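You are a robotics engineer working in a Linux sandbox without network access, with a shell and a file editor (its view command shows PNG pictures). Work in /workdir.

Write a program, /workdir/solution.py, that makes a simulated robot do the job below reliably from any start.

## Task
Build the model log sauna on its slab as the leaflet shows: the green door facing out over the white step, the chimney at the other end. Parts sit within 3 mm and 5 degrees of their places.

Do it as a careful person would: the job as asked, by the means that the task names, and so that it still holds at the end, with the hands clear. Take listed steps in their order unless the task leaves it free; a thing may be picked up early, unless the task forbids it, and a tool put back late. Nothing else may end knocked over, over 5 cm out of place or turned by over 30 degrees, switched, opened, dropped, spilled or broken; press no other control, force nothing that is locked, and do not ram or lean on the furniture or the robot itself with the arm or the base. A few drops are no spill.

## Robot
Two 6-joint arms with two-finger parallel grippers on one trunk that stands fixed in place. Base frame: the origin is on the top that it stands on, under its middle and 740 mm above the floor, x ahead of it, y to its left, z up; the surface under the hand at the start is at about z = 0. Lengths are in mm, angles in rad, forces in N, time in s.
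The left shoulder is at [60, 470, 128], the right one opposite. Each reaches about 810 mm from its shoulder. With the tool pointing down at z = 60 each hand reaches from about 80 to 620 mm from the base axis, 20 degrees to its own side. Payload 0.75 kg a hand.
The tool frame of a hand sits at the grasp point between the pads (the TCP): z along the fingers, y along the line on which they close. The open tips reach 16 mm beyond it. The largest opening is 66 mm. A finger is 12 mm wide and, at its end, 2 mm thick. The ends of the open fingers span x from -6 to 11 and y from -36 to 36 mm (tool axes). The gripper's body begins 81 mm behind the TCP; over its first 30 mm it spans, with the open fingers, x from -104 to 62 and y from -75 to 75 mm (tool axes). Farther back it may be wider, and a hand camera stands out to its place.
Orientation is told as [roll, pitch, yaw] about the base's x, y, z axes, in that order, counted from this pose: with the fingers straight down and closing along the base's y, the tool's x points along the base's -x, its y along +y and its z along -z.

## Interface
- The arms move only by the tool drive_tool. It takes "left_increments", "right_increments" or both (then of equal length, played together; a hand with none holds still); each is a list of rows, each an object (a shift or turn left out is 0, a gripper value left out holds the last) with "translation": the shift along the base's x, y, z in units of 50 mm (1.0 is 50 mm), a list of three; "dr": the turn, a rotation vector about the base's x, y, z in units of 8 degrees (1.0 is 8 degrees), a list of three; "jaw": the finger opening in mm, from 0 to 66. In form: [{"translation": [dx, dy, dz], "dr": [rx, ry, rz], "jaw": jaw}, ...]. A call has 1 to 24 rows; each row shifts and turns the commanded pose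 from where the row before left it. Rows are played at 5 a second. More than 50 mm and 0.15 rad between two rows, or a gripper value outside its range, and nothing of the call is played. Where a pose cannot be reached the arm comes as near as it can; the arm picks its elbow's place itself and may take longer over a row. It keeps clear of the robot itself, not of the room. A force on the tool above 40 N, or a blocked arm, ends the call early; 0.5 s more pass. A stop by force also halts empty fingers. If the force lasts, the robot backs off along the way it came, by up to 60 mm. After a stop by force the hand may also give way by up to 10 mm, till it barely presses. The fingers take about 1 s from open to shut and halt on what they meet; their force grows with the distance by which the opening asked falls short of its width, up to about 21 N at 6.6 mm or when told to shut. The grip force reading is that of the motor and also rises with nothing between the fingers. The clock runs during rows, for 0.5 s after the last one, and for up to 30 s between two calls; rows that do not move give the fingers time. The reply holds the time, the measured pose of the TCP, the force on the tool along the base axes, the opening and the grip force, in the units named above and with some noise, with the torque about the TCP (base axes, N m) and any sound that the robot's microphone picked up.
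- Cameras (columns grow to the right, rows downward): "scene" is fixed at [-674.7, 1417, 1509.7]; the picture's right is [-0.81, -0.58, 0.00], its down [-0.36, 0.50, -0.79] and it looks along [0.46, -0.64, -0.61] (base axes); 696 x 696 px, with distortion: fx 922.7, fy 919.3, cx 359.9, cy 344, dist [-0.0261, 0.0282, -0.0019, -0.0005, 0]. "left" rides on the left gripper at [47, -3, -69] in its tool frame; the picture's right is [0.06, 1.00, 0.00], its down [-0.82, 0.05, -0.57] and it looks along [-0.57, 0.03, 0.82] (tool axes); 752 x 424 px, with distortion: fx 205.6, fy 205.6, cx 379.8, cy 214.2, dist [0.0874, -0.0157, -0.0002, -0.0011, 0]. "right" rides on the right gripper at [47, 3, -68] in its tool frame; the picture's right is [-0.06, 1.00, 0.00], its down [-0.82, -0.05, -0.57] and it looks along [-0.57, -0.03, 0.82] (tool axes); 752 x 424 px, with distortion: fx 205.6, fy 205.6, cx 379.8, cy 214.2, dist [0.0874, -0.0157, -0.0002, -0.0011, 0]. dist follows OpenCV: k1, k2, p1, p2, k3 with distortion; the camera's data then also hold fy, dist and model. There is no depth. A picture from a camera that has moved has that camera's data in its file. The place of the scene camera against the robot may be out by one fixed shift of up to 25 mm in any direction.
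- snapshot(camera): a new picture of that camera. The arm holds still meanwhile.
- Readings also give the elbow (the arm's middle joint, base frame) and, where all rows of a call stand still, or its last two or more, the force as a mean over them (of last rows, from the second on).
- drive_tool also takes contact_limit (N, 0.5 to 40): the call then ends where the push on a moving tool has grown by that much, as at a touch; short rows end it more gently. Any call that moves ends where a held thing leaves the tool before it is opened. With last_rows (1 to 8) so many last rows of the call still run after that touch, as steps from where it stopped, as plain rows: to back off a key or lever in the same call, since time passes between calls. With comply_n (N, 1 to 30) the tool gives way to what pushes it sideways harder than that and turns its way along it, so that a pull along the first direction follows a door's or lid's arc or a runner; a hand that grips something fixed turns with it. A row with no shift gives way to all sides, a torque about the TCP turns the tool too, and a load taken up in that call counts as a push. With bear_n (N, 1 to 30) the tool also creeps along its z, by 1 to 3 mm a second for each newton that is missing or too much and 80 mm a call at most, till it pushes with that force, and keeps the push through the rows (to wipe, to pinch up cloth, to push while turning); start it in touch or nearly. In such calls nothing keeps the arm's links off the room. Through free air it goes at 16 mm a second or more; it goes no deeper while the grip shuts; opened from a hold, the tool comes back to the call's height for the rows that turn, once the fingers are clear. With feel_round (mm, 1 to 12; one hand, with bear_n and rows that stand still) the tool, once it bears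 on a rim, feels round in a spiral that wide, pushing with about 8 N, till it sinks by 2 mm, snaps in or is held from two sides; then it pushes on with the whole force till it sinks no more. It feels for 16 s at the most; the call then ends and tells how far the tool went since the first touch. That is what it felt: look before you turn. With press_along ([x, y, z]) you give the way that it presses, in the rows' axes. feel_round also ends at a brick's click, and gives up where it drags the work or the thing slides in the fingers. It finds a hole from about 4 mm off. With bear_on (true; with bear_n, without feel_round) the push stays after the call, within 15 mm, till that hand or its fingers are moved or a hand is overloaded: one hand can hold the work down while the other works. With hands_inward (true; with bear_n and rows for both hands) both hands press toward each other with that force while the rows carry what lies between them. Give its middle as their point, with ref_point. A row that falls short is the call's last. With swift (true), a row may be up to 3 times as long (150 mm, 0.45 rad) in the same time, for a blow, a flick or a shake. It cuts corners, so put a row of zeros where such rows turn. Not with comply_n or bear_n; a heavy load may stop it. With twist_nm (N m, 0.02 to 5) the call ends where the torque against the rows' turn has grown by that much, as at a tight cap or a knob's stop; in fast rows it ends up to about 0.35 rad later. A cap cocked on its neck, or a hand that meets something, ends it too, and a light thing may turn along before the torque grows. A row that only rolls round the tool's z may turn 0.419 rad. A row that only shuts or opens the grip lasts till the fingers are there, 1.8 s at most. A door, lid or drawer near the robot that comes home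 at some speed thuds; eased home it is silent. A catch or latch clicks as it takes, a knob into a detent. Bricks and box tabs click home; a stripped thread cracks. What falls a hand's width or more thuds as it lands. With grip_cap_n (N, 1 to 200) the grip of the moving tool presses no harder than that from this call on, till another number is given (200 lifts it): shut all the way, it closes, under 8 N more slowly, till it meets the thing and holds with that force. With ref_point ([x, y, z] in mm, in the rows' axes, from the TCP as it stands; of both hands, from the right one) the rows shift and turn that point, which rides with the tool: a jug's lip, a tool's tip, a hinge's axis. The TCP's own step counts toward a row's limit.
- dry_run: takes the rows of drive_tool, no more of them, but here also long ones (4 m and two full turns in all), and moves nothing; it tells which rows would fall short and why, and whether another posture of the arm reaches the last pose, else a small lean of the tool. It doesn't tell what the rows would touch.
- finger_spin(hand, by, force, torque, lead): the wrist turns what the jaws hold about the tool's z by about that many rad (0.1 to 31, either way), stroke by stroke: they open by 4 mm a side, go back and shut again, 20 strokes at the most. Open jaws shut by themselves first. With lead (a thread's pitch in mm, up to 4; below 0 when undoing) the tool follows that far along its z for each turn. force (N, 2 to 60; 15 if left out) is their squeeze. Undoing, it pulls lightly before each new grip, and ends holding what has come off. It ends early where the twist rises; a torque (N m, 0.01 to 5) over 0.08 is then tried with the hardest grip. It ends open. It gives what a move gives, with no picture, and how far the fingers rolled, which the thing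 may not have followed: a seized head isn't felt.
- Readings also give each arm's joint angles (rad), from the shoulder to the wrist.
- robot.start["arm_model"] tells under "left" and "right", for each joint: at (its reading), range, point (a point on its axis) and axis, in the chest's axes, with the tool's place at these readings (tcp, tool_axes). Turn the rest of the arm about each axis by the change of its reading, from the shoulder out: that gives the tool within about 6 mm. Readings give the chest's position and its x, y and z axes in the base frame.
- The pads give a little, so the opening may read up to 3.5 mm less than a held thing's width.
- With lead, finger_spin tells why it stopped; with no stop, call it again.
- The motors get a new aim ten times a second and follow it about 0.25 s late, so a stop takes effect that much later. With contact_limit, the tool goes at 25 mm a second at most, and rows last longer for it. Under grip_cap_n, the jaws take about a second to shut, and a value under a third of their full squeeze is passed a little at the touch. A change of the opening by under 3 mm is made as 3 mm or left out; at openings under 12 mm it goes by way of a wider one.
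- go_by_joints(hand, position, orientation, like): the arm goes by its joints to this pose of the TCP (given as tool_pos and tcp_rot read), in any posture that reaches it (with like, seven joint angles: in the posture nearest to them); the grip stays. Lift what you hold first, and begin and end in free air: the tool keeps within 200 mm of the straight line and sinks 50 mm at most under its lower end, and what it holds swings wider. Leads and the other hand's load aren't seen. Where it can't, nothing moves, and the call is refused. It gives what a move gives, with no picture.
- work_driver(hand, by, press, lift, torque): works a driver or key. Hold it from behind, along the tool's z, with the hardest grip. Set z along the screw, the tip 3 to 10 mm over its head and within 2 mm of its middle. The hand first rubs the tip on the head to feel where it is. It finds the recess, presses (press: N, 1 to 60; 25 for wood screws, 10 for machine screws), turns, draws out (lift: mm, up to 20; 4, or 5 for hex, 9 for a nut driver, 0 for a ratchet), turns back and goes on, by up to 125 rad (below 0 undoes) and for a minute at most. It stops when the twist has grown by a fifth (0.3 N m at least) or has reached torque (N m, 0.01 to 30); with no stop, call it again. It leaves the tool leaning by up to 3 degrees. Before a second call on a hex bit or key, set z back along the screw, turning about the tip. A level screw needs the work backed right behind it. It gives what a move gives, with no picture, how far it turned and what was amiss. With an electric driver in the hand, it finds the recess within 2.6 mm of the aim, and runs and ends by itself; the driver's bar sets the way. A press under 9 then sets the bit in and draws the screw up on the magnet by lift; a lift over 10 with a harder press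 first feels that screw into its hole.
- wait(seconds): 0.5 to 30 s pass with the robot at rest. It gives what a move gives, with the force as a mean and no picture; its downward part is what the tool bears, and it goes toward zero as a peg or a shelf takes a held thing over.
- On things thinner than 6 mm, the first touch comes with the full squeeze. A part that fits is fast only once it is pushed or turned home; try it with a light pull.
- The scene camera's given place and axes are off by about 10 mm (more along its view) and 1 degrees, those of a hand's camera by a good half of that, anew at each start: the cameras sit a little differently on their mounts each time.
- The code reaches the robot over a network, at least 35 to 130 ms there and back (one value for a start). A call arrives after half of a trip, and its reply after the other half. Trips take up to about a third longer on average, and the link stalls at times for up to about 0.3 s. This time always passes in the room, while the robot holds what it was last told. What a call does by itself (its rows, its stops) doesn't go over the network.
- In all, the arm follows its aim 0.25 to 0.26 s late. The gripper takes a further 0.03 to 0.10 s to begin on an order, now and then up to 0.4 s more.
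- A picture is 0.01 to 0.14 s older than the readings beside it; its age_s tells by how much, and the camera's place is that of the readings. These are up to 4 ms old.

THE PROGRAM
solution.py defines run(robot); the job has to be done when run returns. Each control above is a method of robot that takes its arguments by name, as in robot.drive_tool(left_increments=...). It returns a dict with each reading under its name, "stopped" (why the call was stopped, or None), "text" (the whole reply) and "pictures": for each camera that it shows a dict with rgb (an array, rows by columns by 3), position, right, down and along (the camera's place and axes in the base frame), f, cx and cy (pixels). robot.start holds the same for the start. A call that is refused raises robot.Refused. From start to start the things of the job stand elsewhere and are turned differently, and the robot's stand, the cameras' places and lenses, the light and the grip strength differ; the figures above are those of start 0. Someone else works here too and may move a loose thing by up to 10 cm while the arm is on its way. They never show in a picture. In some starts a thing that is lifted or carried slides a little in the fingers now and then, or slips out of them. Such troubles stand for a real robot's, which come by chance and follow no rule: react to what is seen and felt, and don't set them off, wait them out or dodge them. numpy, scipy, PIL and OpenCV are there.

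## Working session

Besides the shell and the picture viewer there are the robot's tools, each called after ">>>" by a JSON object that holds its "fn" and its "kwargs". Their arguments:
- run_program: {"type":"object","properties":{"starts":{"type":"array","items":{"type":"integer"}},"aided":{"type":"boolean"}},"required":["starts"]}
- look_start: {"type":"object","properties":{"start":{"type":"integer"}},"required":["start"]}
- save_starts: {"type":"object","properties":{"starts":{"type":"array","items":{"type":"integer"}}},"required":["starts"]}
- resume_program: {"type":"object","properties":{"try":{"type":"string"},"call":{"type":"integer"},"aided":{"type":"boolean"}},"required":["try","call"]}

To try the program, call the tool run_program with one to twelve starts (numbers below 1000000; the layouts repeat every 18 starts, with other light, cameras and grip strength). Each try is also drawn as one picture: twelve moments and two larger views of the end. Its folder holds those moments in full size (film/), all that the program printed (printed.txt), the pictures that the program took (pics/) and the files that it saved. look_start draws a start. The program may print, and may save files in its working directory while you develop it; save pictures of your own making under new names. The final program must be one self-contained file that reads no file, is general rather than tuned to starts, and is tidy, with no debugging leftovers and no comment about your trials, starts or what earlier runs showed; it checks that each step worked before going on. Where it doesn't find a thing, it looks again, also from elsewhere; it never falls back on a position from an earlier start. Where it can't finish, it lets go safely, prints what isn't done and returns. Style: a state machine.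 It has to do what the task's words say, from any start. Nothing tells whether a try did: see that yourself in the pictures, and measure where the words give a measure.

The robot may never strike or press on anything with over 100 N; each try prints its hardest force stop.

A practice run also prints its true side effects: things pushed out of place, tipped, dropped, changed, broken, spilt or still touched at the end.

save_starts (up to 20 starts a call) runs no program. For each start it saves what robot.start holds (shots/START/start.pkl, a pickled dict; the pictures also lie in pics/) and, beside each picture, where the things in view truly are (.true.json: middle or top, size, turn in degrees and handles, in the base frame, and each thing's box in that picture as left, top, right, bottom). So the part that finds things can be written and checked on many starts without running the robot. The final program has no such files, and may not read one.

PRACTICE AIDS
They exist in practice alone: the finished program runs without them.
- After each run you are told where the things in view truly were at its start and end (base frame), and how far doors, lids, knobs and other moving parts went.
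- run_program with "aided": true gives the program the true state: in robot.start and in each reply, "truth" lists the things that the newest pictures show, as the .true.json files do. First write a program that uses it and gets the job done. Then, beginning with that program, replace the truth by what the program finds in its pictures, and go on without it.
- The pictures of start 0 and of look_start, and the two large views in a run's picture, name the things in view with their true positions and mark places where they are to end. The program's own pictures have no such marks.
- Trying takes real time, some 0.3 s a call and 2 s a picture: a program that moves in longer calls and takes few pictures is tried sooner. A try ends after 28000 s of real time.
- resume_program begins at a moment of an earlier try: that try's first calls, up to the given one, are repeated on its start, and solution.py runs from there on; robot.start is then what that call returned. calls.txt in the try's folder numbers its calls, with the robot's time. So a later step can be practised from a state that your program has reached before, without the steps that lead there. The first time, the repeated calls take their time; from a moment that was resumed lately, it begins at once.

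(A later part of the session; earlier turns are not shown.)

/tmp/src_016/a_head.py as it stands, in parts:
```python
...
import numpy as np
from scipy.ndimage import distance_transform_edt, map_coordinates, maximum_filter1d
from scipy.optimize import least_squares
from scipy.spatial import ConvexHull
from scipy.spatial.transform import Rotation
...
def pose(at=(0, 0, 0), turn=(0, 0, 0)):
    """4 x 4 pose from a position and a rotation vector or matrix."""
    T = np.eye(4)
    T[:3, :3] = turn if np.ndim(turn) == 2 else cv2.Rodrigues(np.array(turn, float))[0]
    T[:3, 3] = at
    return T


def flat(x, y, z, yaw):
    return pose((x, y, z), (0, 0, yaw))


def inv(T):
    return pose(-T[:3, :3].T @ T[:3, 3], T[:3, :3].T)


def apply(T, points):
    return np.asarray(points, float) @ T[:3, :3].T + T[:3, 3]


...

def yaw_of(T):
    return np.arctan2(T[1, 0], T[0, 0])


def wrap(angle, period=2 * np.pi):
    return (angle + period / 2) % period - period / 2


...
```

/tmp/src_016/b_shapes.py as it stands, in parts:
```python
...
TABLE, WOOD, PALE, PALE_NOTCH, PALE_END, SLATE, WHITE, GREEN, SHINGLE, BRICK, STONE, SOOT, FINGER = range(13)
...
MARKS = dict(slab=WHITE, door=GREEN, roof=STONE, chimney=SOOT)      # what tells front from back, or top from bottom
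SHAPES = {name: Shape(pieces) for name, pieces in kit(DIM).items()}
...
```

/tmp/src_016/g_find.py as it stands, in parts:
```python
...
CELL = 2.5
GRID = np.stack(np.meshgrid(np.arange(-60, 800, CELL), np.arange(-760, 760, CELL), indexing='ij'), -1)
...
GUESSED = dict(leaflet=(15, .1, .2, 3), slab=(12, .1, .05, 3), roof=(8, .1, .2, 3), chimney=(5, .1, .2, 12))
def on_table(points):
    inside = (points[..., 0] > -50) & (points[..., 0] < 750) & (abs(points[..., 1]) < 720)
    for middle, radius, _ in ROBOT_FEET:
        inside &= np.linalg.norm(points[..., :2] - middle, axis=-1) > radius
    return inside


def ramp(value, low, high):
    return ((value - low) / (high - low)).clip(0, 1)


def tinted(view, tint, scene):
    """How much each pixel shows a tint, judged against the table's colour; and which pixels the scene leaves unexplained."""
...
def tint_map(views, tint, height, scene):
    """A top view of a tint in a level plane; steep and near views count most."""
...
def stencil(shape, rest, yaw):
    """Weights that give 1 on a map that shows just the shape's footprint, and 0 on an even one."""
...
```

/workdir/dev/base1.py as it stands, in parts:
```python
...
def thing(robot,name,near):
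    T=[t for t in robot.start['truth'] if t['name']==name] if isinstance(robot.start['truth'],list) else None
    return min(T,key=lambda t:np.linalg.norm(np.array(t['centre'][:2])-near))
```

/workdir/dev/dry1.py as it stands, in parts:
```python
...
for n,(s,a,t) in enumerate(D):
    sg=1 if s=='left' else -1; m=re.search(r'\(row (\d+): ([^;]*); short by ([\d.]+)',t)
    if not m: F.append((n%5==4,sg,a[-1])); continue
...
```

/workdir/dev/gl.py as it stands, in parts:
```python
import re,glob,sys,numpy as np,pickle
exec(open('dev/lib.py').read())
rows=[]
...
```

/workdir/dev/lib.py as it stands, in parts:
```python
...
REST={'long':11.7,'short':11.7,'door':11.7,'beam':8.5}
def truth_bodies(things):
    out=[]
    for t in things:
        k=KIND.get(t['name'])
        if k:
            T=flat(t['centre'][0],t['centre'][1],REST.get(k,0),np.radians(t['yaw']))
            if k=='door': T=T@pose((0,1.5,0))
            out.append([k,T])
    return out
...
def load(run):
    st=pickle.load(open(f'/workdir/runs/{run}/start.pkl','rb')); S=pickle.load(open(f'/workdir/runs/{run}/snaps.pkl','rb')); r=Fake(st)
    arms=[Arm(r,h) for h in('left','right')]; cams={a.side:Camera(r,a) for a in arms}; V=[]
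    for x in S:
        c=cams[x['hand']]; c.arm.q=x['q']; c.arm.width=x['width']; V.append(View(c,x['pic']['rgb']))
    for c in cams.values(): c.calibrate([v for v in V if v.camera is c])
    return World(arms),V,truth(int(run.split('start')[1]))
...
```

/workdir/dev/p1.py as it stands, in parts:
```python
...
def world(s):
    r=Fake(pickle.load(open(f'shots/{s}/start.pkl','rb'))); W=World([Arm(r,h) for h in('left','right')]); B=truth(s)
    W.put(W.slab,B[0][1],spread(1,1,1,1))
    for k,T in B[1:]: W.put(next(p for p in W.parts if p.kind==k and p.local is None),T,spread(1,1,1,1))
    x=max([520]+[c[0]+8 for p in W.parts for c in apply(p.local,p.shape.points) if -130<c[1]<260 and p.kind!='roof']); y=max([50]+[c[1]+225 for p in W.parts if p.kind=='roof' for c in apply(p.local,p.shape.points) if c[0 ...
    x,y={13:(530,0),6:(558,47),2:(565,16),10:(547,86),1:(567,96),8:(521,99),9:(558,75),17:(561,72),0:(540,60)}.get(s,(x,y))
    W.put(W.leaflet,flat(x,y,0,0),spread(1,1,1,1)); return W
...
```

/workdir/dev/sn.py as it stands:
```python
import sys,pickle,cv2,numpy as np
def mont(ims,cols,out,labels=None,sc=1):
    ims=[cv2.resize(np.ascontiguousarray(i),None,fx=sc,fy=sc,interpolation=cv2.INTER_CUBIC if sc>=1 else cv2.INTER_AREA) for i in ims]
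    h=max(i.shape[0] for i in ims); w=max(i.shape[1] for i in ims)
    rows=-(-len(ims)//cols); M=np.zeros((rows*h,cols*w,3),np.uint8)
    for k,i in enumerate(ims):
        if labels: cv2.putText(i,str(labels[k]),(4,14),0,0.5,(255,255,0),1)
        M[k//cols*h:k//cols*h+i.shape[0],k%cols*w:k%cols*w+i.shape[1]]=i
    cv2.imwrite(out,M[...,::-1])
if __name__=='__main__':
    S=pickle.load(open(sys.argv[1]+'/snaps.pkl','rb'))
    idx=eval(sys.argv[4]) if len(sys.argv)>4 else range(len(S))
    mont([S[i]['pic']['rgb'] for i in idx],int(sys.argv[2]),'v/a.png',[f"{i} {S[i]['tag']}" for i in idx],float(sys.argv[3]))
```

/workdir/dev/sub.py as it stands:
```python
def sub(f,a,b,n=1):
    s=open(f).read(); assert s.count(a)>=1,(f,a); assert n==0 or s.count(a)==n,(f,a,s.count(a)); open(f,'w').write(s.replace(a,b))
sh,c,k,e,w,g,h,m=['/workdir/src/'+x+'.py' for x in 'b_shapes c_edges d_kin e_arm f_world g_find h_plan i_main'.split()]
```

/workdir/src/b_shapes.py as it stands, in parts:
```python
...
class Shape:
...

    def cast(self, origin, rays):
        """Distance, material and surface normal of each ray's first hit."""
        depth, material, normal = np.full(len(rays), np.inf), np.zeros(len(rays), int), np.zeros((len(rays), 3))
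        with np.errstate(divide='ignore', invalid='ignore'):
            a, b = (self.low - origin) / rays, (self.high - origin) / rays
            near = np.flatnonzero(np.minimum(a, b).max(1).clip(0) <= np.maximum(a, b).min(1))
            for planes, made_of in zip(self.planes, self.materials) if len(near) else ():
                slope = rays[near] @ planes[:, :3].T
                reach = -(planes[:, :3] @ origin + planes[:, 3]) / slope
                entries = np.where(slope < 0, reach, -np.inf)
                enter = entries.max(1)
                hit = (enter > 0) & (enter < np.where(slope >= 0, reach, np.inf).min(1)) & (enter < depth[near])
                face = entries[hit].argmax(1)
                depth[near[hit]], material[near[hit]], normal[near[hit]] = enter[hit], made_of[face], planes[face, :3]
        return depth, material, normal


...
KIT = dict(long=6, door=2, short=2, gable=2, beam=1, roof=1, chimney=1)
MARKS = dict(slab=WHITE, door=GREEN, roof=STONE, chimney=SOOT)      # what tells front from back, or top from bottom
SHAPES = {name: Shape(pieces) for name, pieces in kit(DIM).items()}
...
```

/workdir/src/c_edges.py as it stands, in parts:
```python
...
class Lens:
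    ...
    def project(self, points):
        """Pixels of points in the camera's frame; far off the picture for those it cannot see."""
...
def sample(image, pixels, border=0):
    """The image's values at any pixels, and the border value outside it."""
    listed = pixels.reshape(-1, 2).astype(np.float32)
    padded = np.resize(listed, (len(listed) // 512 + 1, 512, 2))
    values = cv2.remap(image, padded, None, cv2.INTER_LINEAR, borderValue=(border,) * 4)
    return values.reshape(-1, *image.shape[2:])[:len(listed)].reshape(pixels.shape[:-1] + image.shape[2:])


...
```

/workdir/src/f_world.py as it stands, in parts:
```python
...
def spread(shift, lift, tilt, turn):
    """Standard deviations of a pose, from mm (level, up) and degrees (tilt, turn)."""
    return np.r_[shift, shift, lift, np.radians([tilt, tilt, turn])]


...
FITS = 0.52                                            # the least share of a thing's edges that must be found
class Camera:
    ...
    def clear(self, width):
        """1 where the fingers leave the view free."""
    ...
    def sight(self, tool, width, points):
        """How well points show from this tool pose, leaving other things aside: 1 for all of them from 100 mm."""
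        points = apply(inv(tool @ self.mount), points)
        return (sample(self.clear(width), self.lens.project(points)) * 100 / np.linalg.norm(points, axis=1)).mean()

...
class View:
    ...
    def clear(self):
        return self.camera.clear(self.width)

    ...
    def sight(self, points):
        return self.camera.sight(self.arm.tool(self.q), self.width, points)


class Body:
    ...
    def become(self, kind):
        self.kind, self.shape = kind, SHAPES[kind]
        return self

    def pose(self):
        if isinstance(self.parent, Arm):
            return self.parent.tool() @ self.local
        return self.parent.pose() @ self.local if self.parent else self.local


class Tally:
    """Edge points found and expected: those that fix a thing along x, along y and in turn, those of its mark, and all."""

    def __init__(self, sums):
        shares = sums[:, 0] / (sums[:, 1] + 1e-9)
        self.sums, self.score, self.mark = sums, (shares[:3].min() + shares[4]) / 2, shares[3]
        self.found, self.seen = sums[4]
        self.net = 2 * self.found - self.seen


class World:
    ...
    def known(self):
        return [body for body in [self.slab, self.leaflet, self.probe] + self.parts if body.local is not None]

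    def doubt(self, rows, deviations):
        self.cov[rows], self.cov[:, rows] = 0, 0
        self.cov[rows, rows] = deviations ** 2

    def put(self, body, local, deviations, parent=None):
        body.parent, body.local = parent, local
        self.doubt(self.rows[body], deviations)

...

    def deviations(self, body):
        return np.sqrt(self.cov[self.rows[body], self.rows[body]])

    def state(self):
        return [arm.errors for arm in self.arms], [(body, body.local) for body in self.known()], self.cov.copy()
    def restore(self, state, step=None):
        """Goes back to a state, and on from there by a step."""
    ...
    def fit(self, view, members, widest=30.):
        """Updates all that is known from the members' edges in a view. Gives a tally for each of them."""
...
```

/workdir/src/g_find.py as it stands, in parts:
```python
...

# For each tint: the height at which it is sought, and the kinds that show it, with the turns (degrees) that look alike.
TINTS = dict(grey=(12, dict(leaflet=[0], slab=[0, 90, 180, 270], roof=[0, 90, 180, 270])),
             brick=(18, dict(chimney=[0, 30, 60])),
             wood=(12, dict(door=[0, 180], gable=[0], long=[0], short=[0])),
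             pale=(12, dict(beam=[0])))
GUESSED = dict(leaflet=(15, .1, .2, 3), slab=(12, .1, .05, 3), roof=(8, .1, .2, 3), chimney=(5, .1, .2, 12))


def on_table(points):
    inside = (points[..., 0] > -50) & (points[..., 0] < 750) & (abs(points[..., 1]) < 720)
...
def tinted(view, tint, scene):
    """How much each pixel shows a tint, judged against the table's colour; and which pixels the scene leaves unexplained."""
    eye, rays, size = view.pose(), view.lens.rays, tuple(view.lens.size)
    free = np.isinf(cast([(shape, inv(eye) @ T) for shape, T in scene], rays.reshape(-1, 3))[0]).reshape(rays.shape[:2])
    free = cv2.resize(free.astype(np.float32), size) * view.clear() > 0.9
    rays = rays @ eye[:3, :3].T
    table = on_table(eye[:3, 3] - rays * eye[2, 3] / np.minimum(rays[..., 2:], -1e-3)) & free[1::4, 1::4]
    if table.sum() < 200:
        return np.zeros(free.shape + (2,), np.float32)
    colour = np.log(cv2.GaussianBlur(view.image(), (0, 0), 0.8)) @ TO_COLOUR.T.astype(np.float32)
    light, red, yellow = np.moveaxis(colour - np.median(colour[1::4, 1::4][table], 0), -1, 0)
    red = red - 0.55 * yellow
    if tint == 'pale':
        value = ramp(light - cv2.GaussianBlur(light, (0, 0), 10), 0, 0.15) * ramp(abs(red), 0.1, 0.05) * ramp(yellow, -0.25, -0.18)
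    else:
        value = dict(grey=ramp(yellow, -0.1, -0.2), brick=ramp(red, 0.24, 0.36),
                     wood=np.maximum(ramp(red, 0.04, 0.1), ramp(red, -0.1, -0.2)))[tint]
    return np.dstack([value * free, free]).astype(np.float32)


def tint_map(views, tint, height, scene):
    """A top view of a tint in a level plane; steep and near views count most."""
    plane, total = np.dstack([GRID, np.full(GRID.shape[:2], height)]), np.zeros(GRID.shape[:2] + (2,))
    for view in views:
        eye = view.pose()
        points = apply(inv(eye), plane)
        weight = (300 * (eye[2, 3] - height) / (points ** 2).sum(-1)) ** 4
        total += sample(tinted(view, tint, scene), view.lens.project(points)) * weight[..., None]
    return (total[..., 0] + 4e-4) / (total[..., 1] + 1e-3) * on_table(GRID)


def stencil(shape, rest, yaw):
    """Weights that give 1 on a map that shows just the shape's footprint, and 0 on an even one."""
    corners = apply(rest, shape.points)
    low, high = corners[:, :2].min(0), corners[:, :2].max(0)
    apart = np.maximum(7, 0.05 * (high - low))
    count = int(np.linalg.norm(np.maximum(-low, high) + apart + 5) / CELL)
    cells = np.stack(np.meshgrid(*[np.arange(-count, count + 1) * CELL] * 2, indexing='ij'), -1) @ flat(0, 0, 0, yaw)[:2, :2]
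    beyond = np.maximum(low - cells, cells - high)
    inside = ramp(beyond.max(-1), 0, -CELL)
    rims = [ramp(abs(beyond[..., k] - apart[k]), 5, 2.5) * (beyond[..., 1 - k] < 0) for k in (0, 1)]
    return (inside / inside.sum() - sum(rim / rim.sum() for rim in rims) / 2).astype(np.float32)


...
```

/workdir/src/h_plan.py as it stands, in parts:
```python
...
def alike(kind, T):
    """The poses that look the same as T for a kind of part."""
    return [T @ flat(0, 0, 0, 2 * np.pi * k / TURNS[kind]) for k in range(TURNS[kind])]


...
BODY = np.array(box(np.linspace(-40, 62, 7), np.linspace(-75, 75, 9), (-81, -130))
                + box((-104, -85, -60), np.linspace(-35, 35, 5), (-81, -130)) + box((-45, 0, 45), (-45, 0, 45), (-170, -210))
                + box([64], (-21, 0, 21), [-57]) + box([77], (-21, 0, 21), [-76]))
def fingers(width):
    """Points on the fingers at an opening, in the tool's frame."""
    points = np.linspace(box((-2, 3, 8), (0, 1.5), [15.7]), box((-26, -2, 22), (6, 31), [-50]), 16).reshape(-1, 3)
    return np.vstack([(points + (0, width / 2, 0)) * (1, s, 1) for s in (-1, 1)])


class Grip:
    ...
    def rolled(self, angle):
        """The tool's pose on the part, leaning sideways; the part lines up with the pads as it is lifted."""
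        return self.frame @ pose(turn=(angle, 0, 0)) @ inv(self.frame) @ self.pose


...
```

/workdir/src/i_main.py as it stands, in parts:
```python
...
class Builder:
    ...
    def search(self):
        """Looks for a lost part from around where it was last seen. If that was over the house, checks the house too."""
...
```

>>> {"fn": "run_program", "kwargs": {"starts": [0]}}

```text
start 0: the program ran to its end; ended at 54 s after 502 calls; force stops 0; side effects: none; picture: runs/020_start0/film.png
truly, at the start (base frame, mm): slate slab middle [308.0, 8.0, 15.0], turned -90.0 degrees; long log middle [339.0, 133.0, 12.0], turned 1.0 degrees; long log middle [375.0, -120.0, 12.0], turned 6.0 degrees; door log middle [249.0, 363.0, 12.0], turned 6.0 degrees; short log middle [235.0, -362.0, 12.0], turned 37.0 degrees; long log middle [249.0, 196.0, 12.0], turned 12.0 degrees; long log middle [300.0, -189.0, 12.0], turned -8.0 degrees; door log middle [359.0, 375.0, 12.0], turned -90.0 degrees; short log middle [364.0, -402.0, 12.0], turned -81.0 degrees; long log middle [310.0, 261.0, 12.0], turned 0.0 degrees; long log middle [275.0, -250.0, 12.0], turned 5.0 degrees; gable middle [416.0, 371.0, 28.0], turned -103.0 degrees; gable middle [539.0, -430.0, 28.0], turned 158.0 degrees; ridge beam middle [470.0, 241.0, 9.0], turned -92.0 degrees; model roof middle [592.0, -254.0, 34.0], turned -93.0 degrees; model chimney middle [478.0, 63.0, 23.0], turned 79.0 degrees
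truly, at the end (base frame, mm): slate slab middle [308.0, 8.0, 15.0], turned -90.0 degrees; long log middle [339.0, 133.0, 12.0], turned 1.0 degrees; long log middle [375.0, -120.0, 12.0], turned 6.0 degrees; door log middle [249.0, 363.0, 12.0], turned 6.0 degrees; short log middle [235.0, -362.0, 12.0], turned 37.0 degrees; long log middle [249.0, 196.0, 12.0], turned 12.0 degrees; long log middle [300.0, -189.0, 12.0], turned -8.0 degrees; door log middle [359.0, 375.0, 12.0], turned -90.0 degrees; short log middle [364.0, -402.0, 12.0], turned -81.0 degrees; long log middle [310.0, 261.0, 12.0], turned 0.0 degrees; long log middle [275.0, -250.0, 12.0], turned 5.0 degrees; gable middle [416.0, 371.0, 28.0], turned -103.0 degrees; gable middle [539.0, -430.0, 28.0], turned 158.0 degrees; ridge beam middle [470.0, 241.0, 9.0], turned -92.0 degrees; model roof middle [592.0, -254.0, 34.0], turned -93.0 degrees; model chimney middle [478.0, 63.0, 23.0], turned 79.0 degrees
left hand would fall short: row 12, 13, 14, 15, 16, 17, 18, 19, 20, 21, 22, 23 (row 12: joint 5 at its end (1 is at the shoulder); short by 7.0 mm and 0.0 rad; no clear posture reaches the last pose from here)
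every row is in reach
every row is in reach
real 340 cpu 19 sim 8 calls 2 pics 0
```

```bash
cd /workdir && cat > dev/dry4.py <<'E'
exec(open('dev/lib.py').read())
import re,collections
from scipy.spatial.distance import cdist
D=pickle.load(open('runs/020_start0/dry.pkl','rb'))
C=collections.Counter(re.sub(r'[\d.]+(, [\d.]+)*','#',d[-1])[:150] for d in D)
for k,v in C.most_common(12): print(v,k)
H=np.vstack([BODY,fingers(30)])
rows=[]
for A,B,par,o in D:
    m=re.search(r'\(row (\d+): ([^;]*);',o)
    if o.startswith('every'): rows.append((0,*par,cdist(apply(A[-1],H),apply(B[-1],H)).min()))
    elif m and 'joint' not in m.group(2) and int(m.group(1))>5:
        k=int(m.group(1)); rows.append((180-10*(k-5),*par,cdist(apply(A[k],H),apply(B[k],H)).min()))
R=np.array(rows); R[:,1:6]=np.degrees(R[:,1:6])
for ap in (22.5,45,67.5):
    r=R[abs(R[:,5]-ap)<1]; print('apart',2*ap,len(r))
    for lo in range(-30,90,15):
        x=r[(r[:,1]+r[:,2]>=lo)&(r[:,1]+r[:,2]<lo+15)]; print('  leans',lo,sorted(x[:,0].astype(int).tolist()),'dist',np.percentile(x[:,6],[0,50,100]).round() if len(x) else '')
E
python dev/dry4.py | cut -c1-260
```

```text
226 every row is in reach
93 left hand would fall short: row # (row #: the arm is stretched; short by # mm and # rad; no clear posture reaches the last pose from here; it does wit
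78 left hand would fall short: row # (row #: joint # at its end (# is at the shoulder); short by # mm and # rad; no clear posture reaches the last pose f
77 right hand would fall short: row # (row #: the arm is stretched; short by # mm and # rad; no clear posture reaches the last pose from here; it does wi
7 right hand would fall short: row # (row #: joint # at its end (# is at the shoulder); short by # mm and # rad; no clear posture reaches the last pose 
7 left hand would fall short: row # (row #: joint # at its end (# is at the shoulder); short by # mm and # rad; another posture of the arm reaches the l
5 right hand would fall short: row # (row #: the arm is stretched; short by # mm and # rad; no clear posture reaches the last pose from here)
3 left hand would fall short: row # (row #: the arm is stretched; short by # mm and # rad; no clear posture reaches the last pose from here)
1 right hand would fall short: row # (row #: the arm is stretched; short by # mm and # rad; another posture of the arm reaches the last pose)
1 left hand would fall short: row # (row #: the arm would meet the other arm; short by # mm and # rad; another posture of the arm reaches the last pose)
1 left hand would fall short: row # (row #: the arm would meet the other arm; short by # mm and # rad; no clear posture reaches the last pose from here;
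1 left hand would fall short: row # (row #: the arm is stretched; short by # mm and # rad; no clear posture reaches the last pose from here)
right hand 
apart 45.0 109
  leans -30 [] dist 
  leans -15 [40, 50, 50] dist [1. 5. 6.]
  leans 0 [10, 20, 60, 130] dist [1. 4. 6.]
  leans 15 [0, 0, 0, 0, 0, 0, 0, 0, 10, 10, 10, 20, 20, 30, 30, 50, 50, 50, 50, 70, 70, 100] dist [0. 2. 9.]
  leans 30 [0, 0, 0, 0, 0, 0, 0, 0, 0, 0, 0, 0, 0, 10, 20, 30, 40, 80, 80] dist [0. 1. 8.]
  leans 45 [0, 0, 0, 0, 0, 0, 0, 0, 0, 0, 0, 0, 0, 0, 0, 0, 0, 0, 0, 0, 0, 0, 10, 10, 40, 40, 50, 70] dist [ 0.  1. 26.]
  leans 60 [0, 0, 0, 0, 0, 0, 0, 0, 0, 0, 0, 0, 0, 0, 0, 0, 0, 0, 0, 0, 0, 0, 20, 50, 80] dist [ 1.  1. 35.]
  leans 75 [0, 0, 0, 0, 0, 0, 0, 80] dist [ 1.  1. 63.]
apart 90 175
  leans -30 [] dist 
  leans -15 [] dist 
  leans 0 [10, 10, 30, 40, 50] dist [ 2.  2. 14.]
  leans 15 [0, 0, 0, 0, 0, 0, 0, 0, 0, 0, 0, 0, 0, 0, 0, 0, 0, 0, 0, 0, 0, 10, 10, 30, 30, 30, 40, 50, 70, 80, 120] dist [ 1.  2. 45.]
  leans 30 [0, 0, 0, 0, 0, 0, 0, 0, 0, 0, 0, 0, 0, 0, 0, 0, 0, 0, 0, 0, 0, 0, 0, 0, 0, 0, 0, 0, 0, 0, 0, 0, 0, 0, 10, 10, 20, 20, 20, 20, 30, 30, 40, 50, 60, 100] dist [ 0.  2. 34.]
  leans 45 [0, 0, 0, 0, 0, 0, 0, 0, 0, 0, 0, 0, 0, 0, 0, 0, 0, 0, 0, 0, 0, 0, 0, 0, 0, 0, 10, 10, 10, 20, 20, 20, 20, 30, 40, 70, 80] dist [ 1.  3. 65.]
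  leans 60 [0, 0, 0, 0, 0, 0, 0, 0, 0, 0, 0, 0, 0, 0, 0, 0, 0, 0, 0, 0, 0, 0, 0, 0, 0, 0, 0, 0, 0, 0, 0, 0, 0, 0, 0, 0, 0, 0, 20, 60, 80] dist [ 0.  2. 65.]
  leans 75 [0, 0, 0, 0, 0, 0, 0, 0, 0, 0, 0, 0, 0, 0, 10] dist [2. 2. 8.]
apart 135.0 41
  leans -30 [] dist 
  leans -15 [] dist 
  leans 0 [] dist 
  leans 15 [0, 0, 0, 0, 0, 0, 0] dist [1. 1. 1.]
  leans 30 [0, 0, 0, 0, 0, 0, 0, 0, 0, 0, 30] dist [ 1.  1. 14.]
  leans 45 [0, 0, 0, 0, 0, 0, 0, 0, 0, 0] dist [1. 1. 2.]
  leans 60 [0, 0, 0, 0, 0, 0, 10, 30, 30, 30] dist [ 1.  1. 14.]
  leans 75 [0, 0, 0] dist [1. 2. 2.]
```

```bash
cd /workdir && cp -r src /tmp/src_019 && python - <<'E'
exec(open('dev/sub.py').read())
a='/workdir/src/a_head.py'
sub(a,"from scipy.ndimage import distance_transform_edt, map_coordinates, maximum_filter1d","from scipy.ndimage import distance_transform_edt, gaussian_filter, map_coordinates")
sub(a,"from scipy.spatial import ConvexHull","from scipy.spatial import ConvexHull, KDTree")
sub(a,'''def yaw_of(T):
    return np.arctan2(T[1, 0], T[0, 0])


def wrap(angle, period=2 * np.pi):
    return (angle + period / 2) % period - period / 2
''','''def rolled(T, angle):
    return T @ pose(turn=(angle, 0, 0))


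def roll_of(T):
    """How far a pose is turned about its own x from where its y is level."""
    return np.arctan2(T[2, 1], T[2, 2])
''')
sub('dev/lib.py',"def truth_bodies(things):","def yaw_of(T): return np.arctan2(T[1,0],T[0,0])\ndef wrap(a,p=2*np.pi): return (a+p/2)%p-p/2\ndef truth_bodies(things):")
sub(sh,"MARKS = dict(","LOGS = ('long', 'short', 'door', 'beam')\nMARKS = dict(")
sub(sh,'''    def cast(self, origin, rays):''','''    def span(self, frame):
        """How far the solid reaches from a frame's origin toward its -y and its +y."""
        return [100 - self.cast(apply(frame, (0, 100 * s, 0)), -s * frame[None, :3, 1])[0][0] for s in (-1, 1)]

    def cast(self, origin, rays):''')
sub(w,'''        return self.parent.pose() @ self.local if self.parent else self.local
''','''        return self.parent.pose() @ self.local if self.parent else self.local

    def roll(self):
        return roll_of(self.pose()) if self.kind in LOGS else 0

    def stance(self):
        """The pose by which the thing is gripped: a log counts as upright, however far it has rolled."""
        return rolled(self.pose(), -self.roll())

    def points(self):
        return apply(self.pose(), self.shape.wires)
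''')
sub(w,'''    def doubt(self, rows, deviations):''','''    def scene(self, without=None):
        return [(body.shape, body.pose()) for body in self.known() if body is not without]

    def doubt(self, rows, deviations):''')
sub(w,'''    def deviations(self, body):
        return np.sqrt(self.cov[self.rows[body], self.rows[body]])

''','')
# ---- finding
sub(g,'''# For each tint: the height at which it is sought, and the kinds that show it, with the turns (degrees) that look alike.
TINTS = dict(grey=(12, dict(leaflet=[0], slab=[0, 90, 180, 270], roof=[0, 90, 180, 270])),
             brick=(18, dict(chimney=[0, 30, 60])),
             wood=(12, dict(door=[0, 180], gable=[0], long=[0], short=[0])),
             pale=(12, dict(beam=[0])))
''','''# For each tint: the height at which it is sought, the materials that show it, and its kinds with the yaws (degrees) that it cannot tell apart.
Tint = namedtuple('Tint', 'height materials kinds')
TINTS = dict(grey=Tint(12, (SLATE, WHITE, SHINGLE, STONE), dict(leaflet=[0], slab=[0, 90, 180, 270], roof=[0, 90, 180, 270])),
             brick=Tint(18, (BRICK,), dict(chimney=[0, 30, 60])),
             wood=Tint(12, (WOOD, GREEN, BRICK), dict(door=[0, 180], gable=[0], long=[0], short=[0])),
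             pale=Tint(12, (PALE, PALE_NOTCH, PALE_END, WHITE), dict(beam=[0])))
TINT_OF = {kind: name for name, tint in TINTS.items() for kind in tint.kinds}
ROLLS = dict(long=(0, 90, 45, -45), short=(0, 90, 45, -45), beam=(0, 90, 45, -45), door=(0, 90, -90, 45, -45), chimney=(0, 180))
''')
sub(g,"chimney=(5, .1, .2, 12))\n","chimney=(5, .1, .2, 12))\nSTARTS = [flat(0, y, 0, yaw) for y, yaw in ((0, 0), (5, .07), (-5, -.07), (5, -.07), (-5, .07))]\nVOXEL = 4.\n")
sub(g,'''    """How much each pixel shows a tint, judged against the table's colour; and which pixels the scene leaves unexplained."""
    eye, rays, size = view.pose(), view.lens.rays, tuple(view.lens.size)
    free = np.isinf(cast([(shape, inv(eye) @ T) for shape, T in scene], rays.reshape(-1, 3))[0]).reshape(rays.shape[:2])
    free = cv2.resize(free.astype(np.float32), size) * view.clear() > 0.9
    rays = rays @ eye[:3, :3].T
    table = on_table(eye[:3, 3] - rays * eye[2, 3] / np.minimum(rays[..., 2:], -1e-3)) & free[1::4, 1::4]
    if table.sum() < 200:
        return np.zeros(free.shape + (2,), np.float32)
''','''    """For each pixel: how much it shows a tint, judged against the table's colour; whether that can be judged;
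    whether the scene has something there; whether that is of the tint; and how far away it is."""
    eye, rays = view.pose(), view.lens.rays
    depth, material, _, _ = cast([(shape, inv(eye) @ T) for shape, T in scene], rays.reshape(-1, 3))
    layers = np.stack([np.isfinite(depth), np.isin(material, TINTS[tint].materials), depth.clip(0, 5000)], -1)
    layers = cv2.resize(layers.reshape(rays.shape).astype(np.float32), tuple(view.lens.size))
    covered, explained, depth = layers[..., 0] > 0.1, layers[..., 1] > 0.1, layers[..., 2]
    rays = rays @ eye[:3, :3].T
    table = on_table(eye[:3, 3] - rays * eye[2, 3] / np.minimum(rays[..., 2:], -1e-3)) & (view.clear() > covered)[1::4, 1::4]
    if table.sum() < 200:
        return 0 * depth, 0 * depth, covered, explained, depth
''')
sub(g,"    return np.dstack([value * free, free]).astype(np.float32)\n","    return value.astype(np.float32), view.clear(), covered, explained, depth\n")
sub(g,'''def tint_map(views, tint, height, scene):
    """A top view of a tint in a level plane; steep and near views count most."""
    plane, total = np.dstack([GRID, np.full(GRID.shape[:2], height)]), np.zeros(GRID.shape[:2] + (2,))
    for view in views:
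        eye = view.pose()
''','''def tint_map(views, tint, scene):
    """A top view of a tint where the scene leaves the table free; steep and near views count most."""
    height = TINTS[tint].height
    plane, total = np.dstack([GRID, np.full(GRID.shape[:2], height)]), np.zeros(GRID.shape[:2] + (2,))
    for view in views:
        value, judged, covered, _, _ = tinted(view, tint, scene)
        eye, free = view.pose(), judged * ~covered
''')
sub(g,"sample(tinted(view, tint, scene), view.lens.project(points))","sample(np.dstack([value * free, free]), view.lens.project(points))")
s=open(g).read(); i=s.index('def stencil(')
open(g,'w').write(s[:i]+'''def stencil(shape, yaw):
    """Weights that give 1 on a map that shows just the shape's footprint, and 0 on an even one."""
    half = (shape.high - shape.low)[:2] / 2
    apart = np.maximum(7, 0.1 * half)
    count = int(np.linalg.norm(half + apart + 5) / CELL)
    cells = np.stack(np.meshgrid(*[np.arange(-count, count + 1) * CELL] * 2, indexing='ij'), -1) @ flat(0, 0, 0, yaw)[:2, :2]
    beyond = abs(cells) - half
    inside = ramp(beyond.max(-1), 0, -CELL)
    rims = [ramp(abs(beyond[..., k] - apart[k]), 5, 2.5) * (beyond[..., 1 - k] < 0) for k in (0, 1)]
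    return (inside / inside.sum() - sum(rim / rim.sum() for rim in rims) / 2).astype(np.float32)


def peaks(image, shape, count):
    """The best matches of a shape's footprint on a map, as (response, pose)."""
    yaws = np.radians(np.arange(-90, 90, 5))
    responses = np.array([cv2.filter2D(image.astype(np.float32), -1, stencil(shape, yaw), borderType=cv2.BORDER_CONSTANT) for yaw in yaws])
    best, found = responses.max(0), []
    for _ in range(count):
        cell = np.unravel_index(best.argmax(), best.shape)
        found.append((best[cell], flat(*GRID[cell], 0, yaws[responses[:, cell[0], cell[1]].argmax()])))
        offset = (GRID - GRID[cell]) @ found[-1][1][:2, :2]
        best[(abs(offset) < np.maximum(0.4 * (shape.high - shape.low)[:2], 20)).all(-1)] = 0
    return [(response, T) for response, T in found if response > 0.25]


def try_pose(world, views, body, T):
    """Puts a thing at a guessed pose and fits it to the views that show it best."""
    world.put(body, T, spread(*GUESSED.get(body.kind, (4, .1, .2, 2.5))))
    best = sorted(views, key=lambda view: -view.sight(body.points()))[:3]
    return Tally(sum(world.fit(view, [body])[body].sums for view in best))


def trials(world, views, kind, T):
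    """Tallies and poses of fits that start at a guess and, if that leaves doubt, beside it. Nothing is learnt from them."""
    probe, state = world.probe.become(kind), world.state()
    for start in STARTS:
        tally, fitted = try_pose(world, views, probe, T @ start), probe.local
        probe.local = None
        world.restore(state)
        yield tally, fitted
        if tally.score > 0.72 or (start is STARTS[0] and tally.score < 0.35):
            break


def resting(shape):
    """The pose in which a shape stands on the table with its middle over the origin."""
    return pose(-np.r_[shape.middle[:2], shape.low[2]])


def clash(shape, T, body):
    """Whether a shape at this pose would share its place with a thing."""
    D = inv(body.pose()) @ T
    return max(body.shape.depth(apply(D, shape.middle)), shape.depth(apply(inv(D), body.shape.middle))) > -2


def find(world, views, missing, needed=FITS):
    """Seeks the missing things, upright on the table, in what the known things leave unexplained. Enters those it finds."""
    for tint, (_, _, kinds) in TINTS.items():
        wanted = [body for body in missing if body.kind in kinds]
        if not wanted:
            continue
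        image, guesses = tint_map(views, tint, world.scene()), []
        for kind in {body.kind for body in wanted}:
            for (response, T), yaw in itertools.product(peaks(image, SHAPES[kind], len(wanted) + 2), np.radians(kinds[kind])):
                guesses += [(2 * tally.score + response + (tally.mark - 0.5) * (kind in MARKS), kind, fitted)
                            for tally, fitted in trials(world, views, kind, T @ flat(0, 0, 0, yaw) @ resting(SHAPES[kind]))
                            if tally.score > needed and tally.seen > 20]
        for _, kind, T in sorted(guesses, key=lambda guess: -guess[0]):
            body = next((body for body in wanted if body.kind == kind and body.local is None), None)
            if body and not any(clash(body.shape, T, other) for other in world.known()):
                try_pose(world, views, body, T)


def clues(world, views, kinds):
    """The points on the table that look most like parts of these kinds and that no known thing explains."""
    found = [peak for kind in kinds for peak in peaks(tint_map(views, TINT_OF[kind], world.scene()), SHAPES[kind], 2)]
    return [apply(T, (0, 0, 12)) for _, T in sorted(found, key=lambda peak: -peak[0])[:3]]


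def evidence(views, tint, scene, points):
    """How much the views speak for an unknown thing of a tint at each point, from -1 to 1."""
    total = 0
    for view in views:
        value, judged, _, explained, depth = tinted(view, tint, scene)
        seen = apply(inv(view.pose()), points)
        pixels = view.lens.project(seen)
        total += sample(np.minimum(2 * value - 1, ~explained) * judged, pixels) * (seen[..., 2] < sample(depth, pixels))
    return total / len(views)


def lookalikes(kind, T):
    """T and the other poses in which a kind of part would fill about the same space."""
    middle = SHAPES[kind].middle
    return [T @ rolled(flat(*middle, yaw), roll) @ pose(-middle)
            for roll in np.radians(ROLLS.get(kind, [0])) for yaw in np.radians(TINTS[TINT_OF[kind]].kinds[kind])]


def tumbled(views, kind, scene, centre, count=4000):
    """Guesses for a part that lies near a point in any way: a random search narrows down on the pose that covers the most evidence."""
    shape, chance, corner = SHAPES[kind], np.random.default_rng(0), np.r_[centre[:2] - 200, 0]
    field = gaussian_filter(evidence(views, TINT_OF[kind], scene, corner + VOXEL * np.moveaxis(np.indices((100, 100, 50)), 0, -1)), 1)
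    inner = chance.uniform(shape.low, shape.high, (2000, 3))
    inner = inner[shape.depth(inner) > 0][:100] - shape.middle
    odds = field.clip(0).ravel().astype(float) ** 3 + 1e-9
    places = VOXEL * np.transpose(np.unravel_index(chance.choice(odds.size, count, p=odds / odds.sum()), field.shape))
    turns = Rotation.from_quat(chance.normal(size=(count, 4)))
    for scale in np.geomspace(1, 0.05, 25):
        places = places + 15 * scale * chance.normal(size=(count, 3))
        turns = Rotation.from_rotvec(0.3 * scale * chance.normal(size=(count, 3))) * turns
        points = places[:, None] + inner @ turns.inv().as_matrix()
        scores = map_coordinates(field, points.T / VOXEL, order=1, cval=-1).mean(0)
        best = scores.argsort()[-count // 10:].repeat(10)
        places, turns = places[best], turns[best]
    T = pose(corner + places[-1], turns[-1].as_matrix()) @ pose(-shape.middle)
    return lookalikes(kind, rolled(T, -roll_of(T) * (kind in LOGS))) if scores.max() > 0.1 else []
''')
E
grep -n "yaw_of\|wrap(\|\.deviations(\|maximum_filter1d\|resting(" src/*.py
```

```text
src/g_find.py:112:def resting(shape):
src/g_find.py:133:                            for tally, fitted in trials(world, views, kind, T @ flat(0, 0, 0, yaw) @ resting(SHAPES[kind]))
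src/h_plan.py:215:        rest = resting(part.shape, (0, 0, 0))
```

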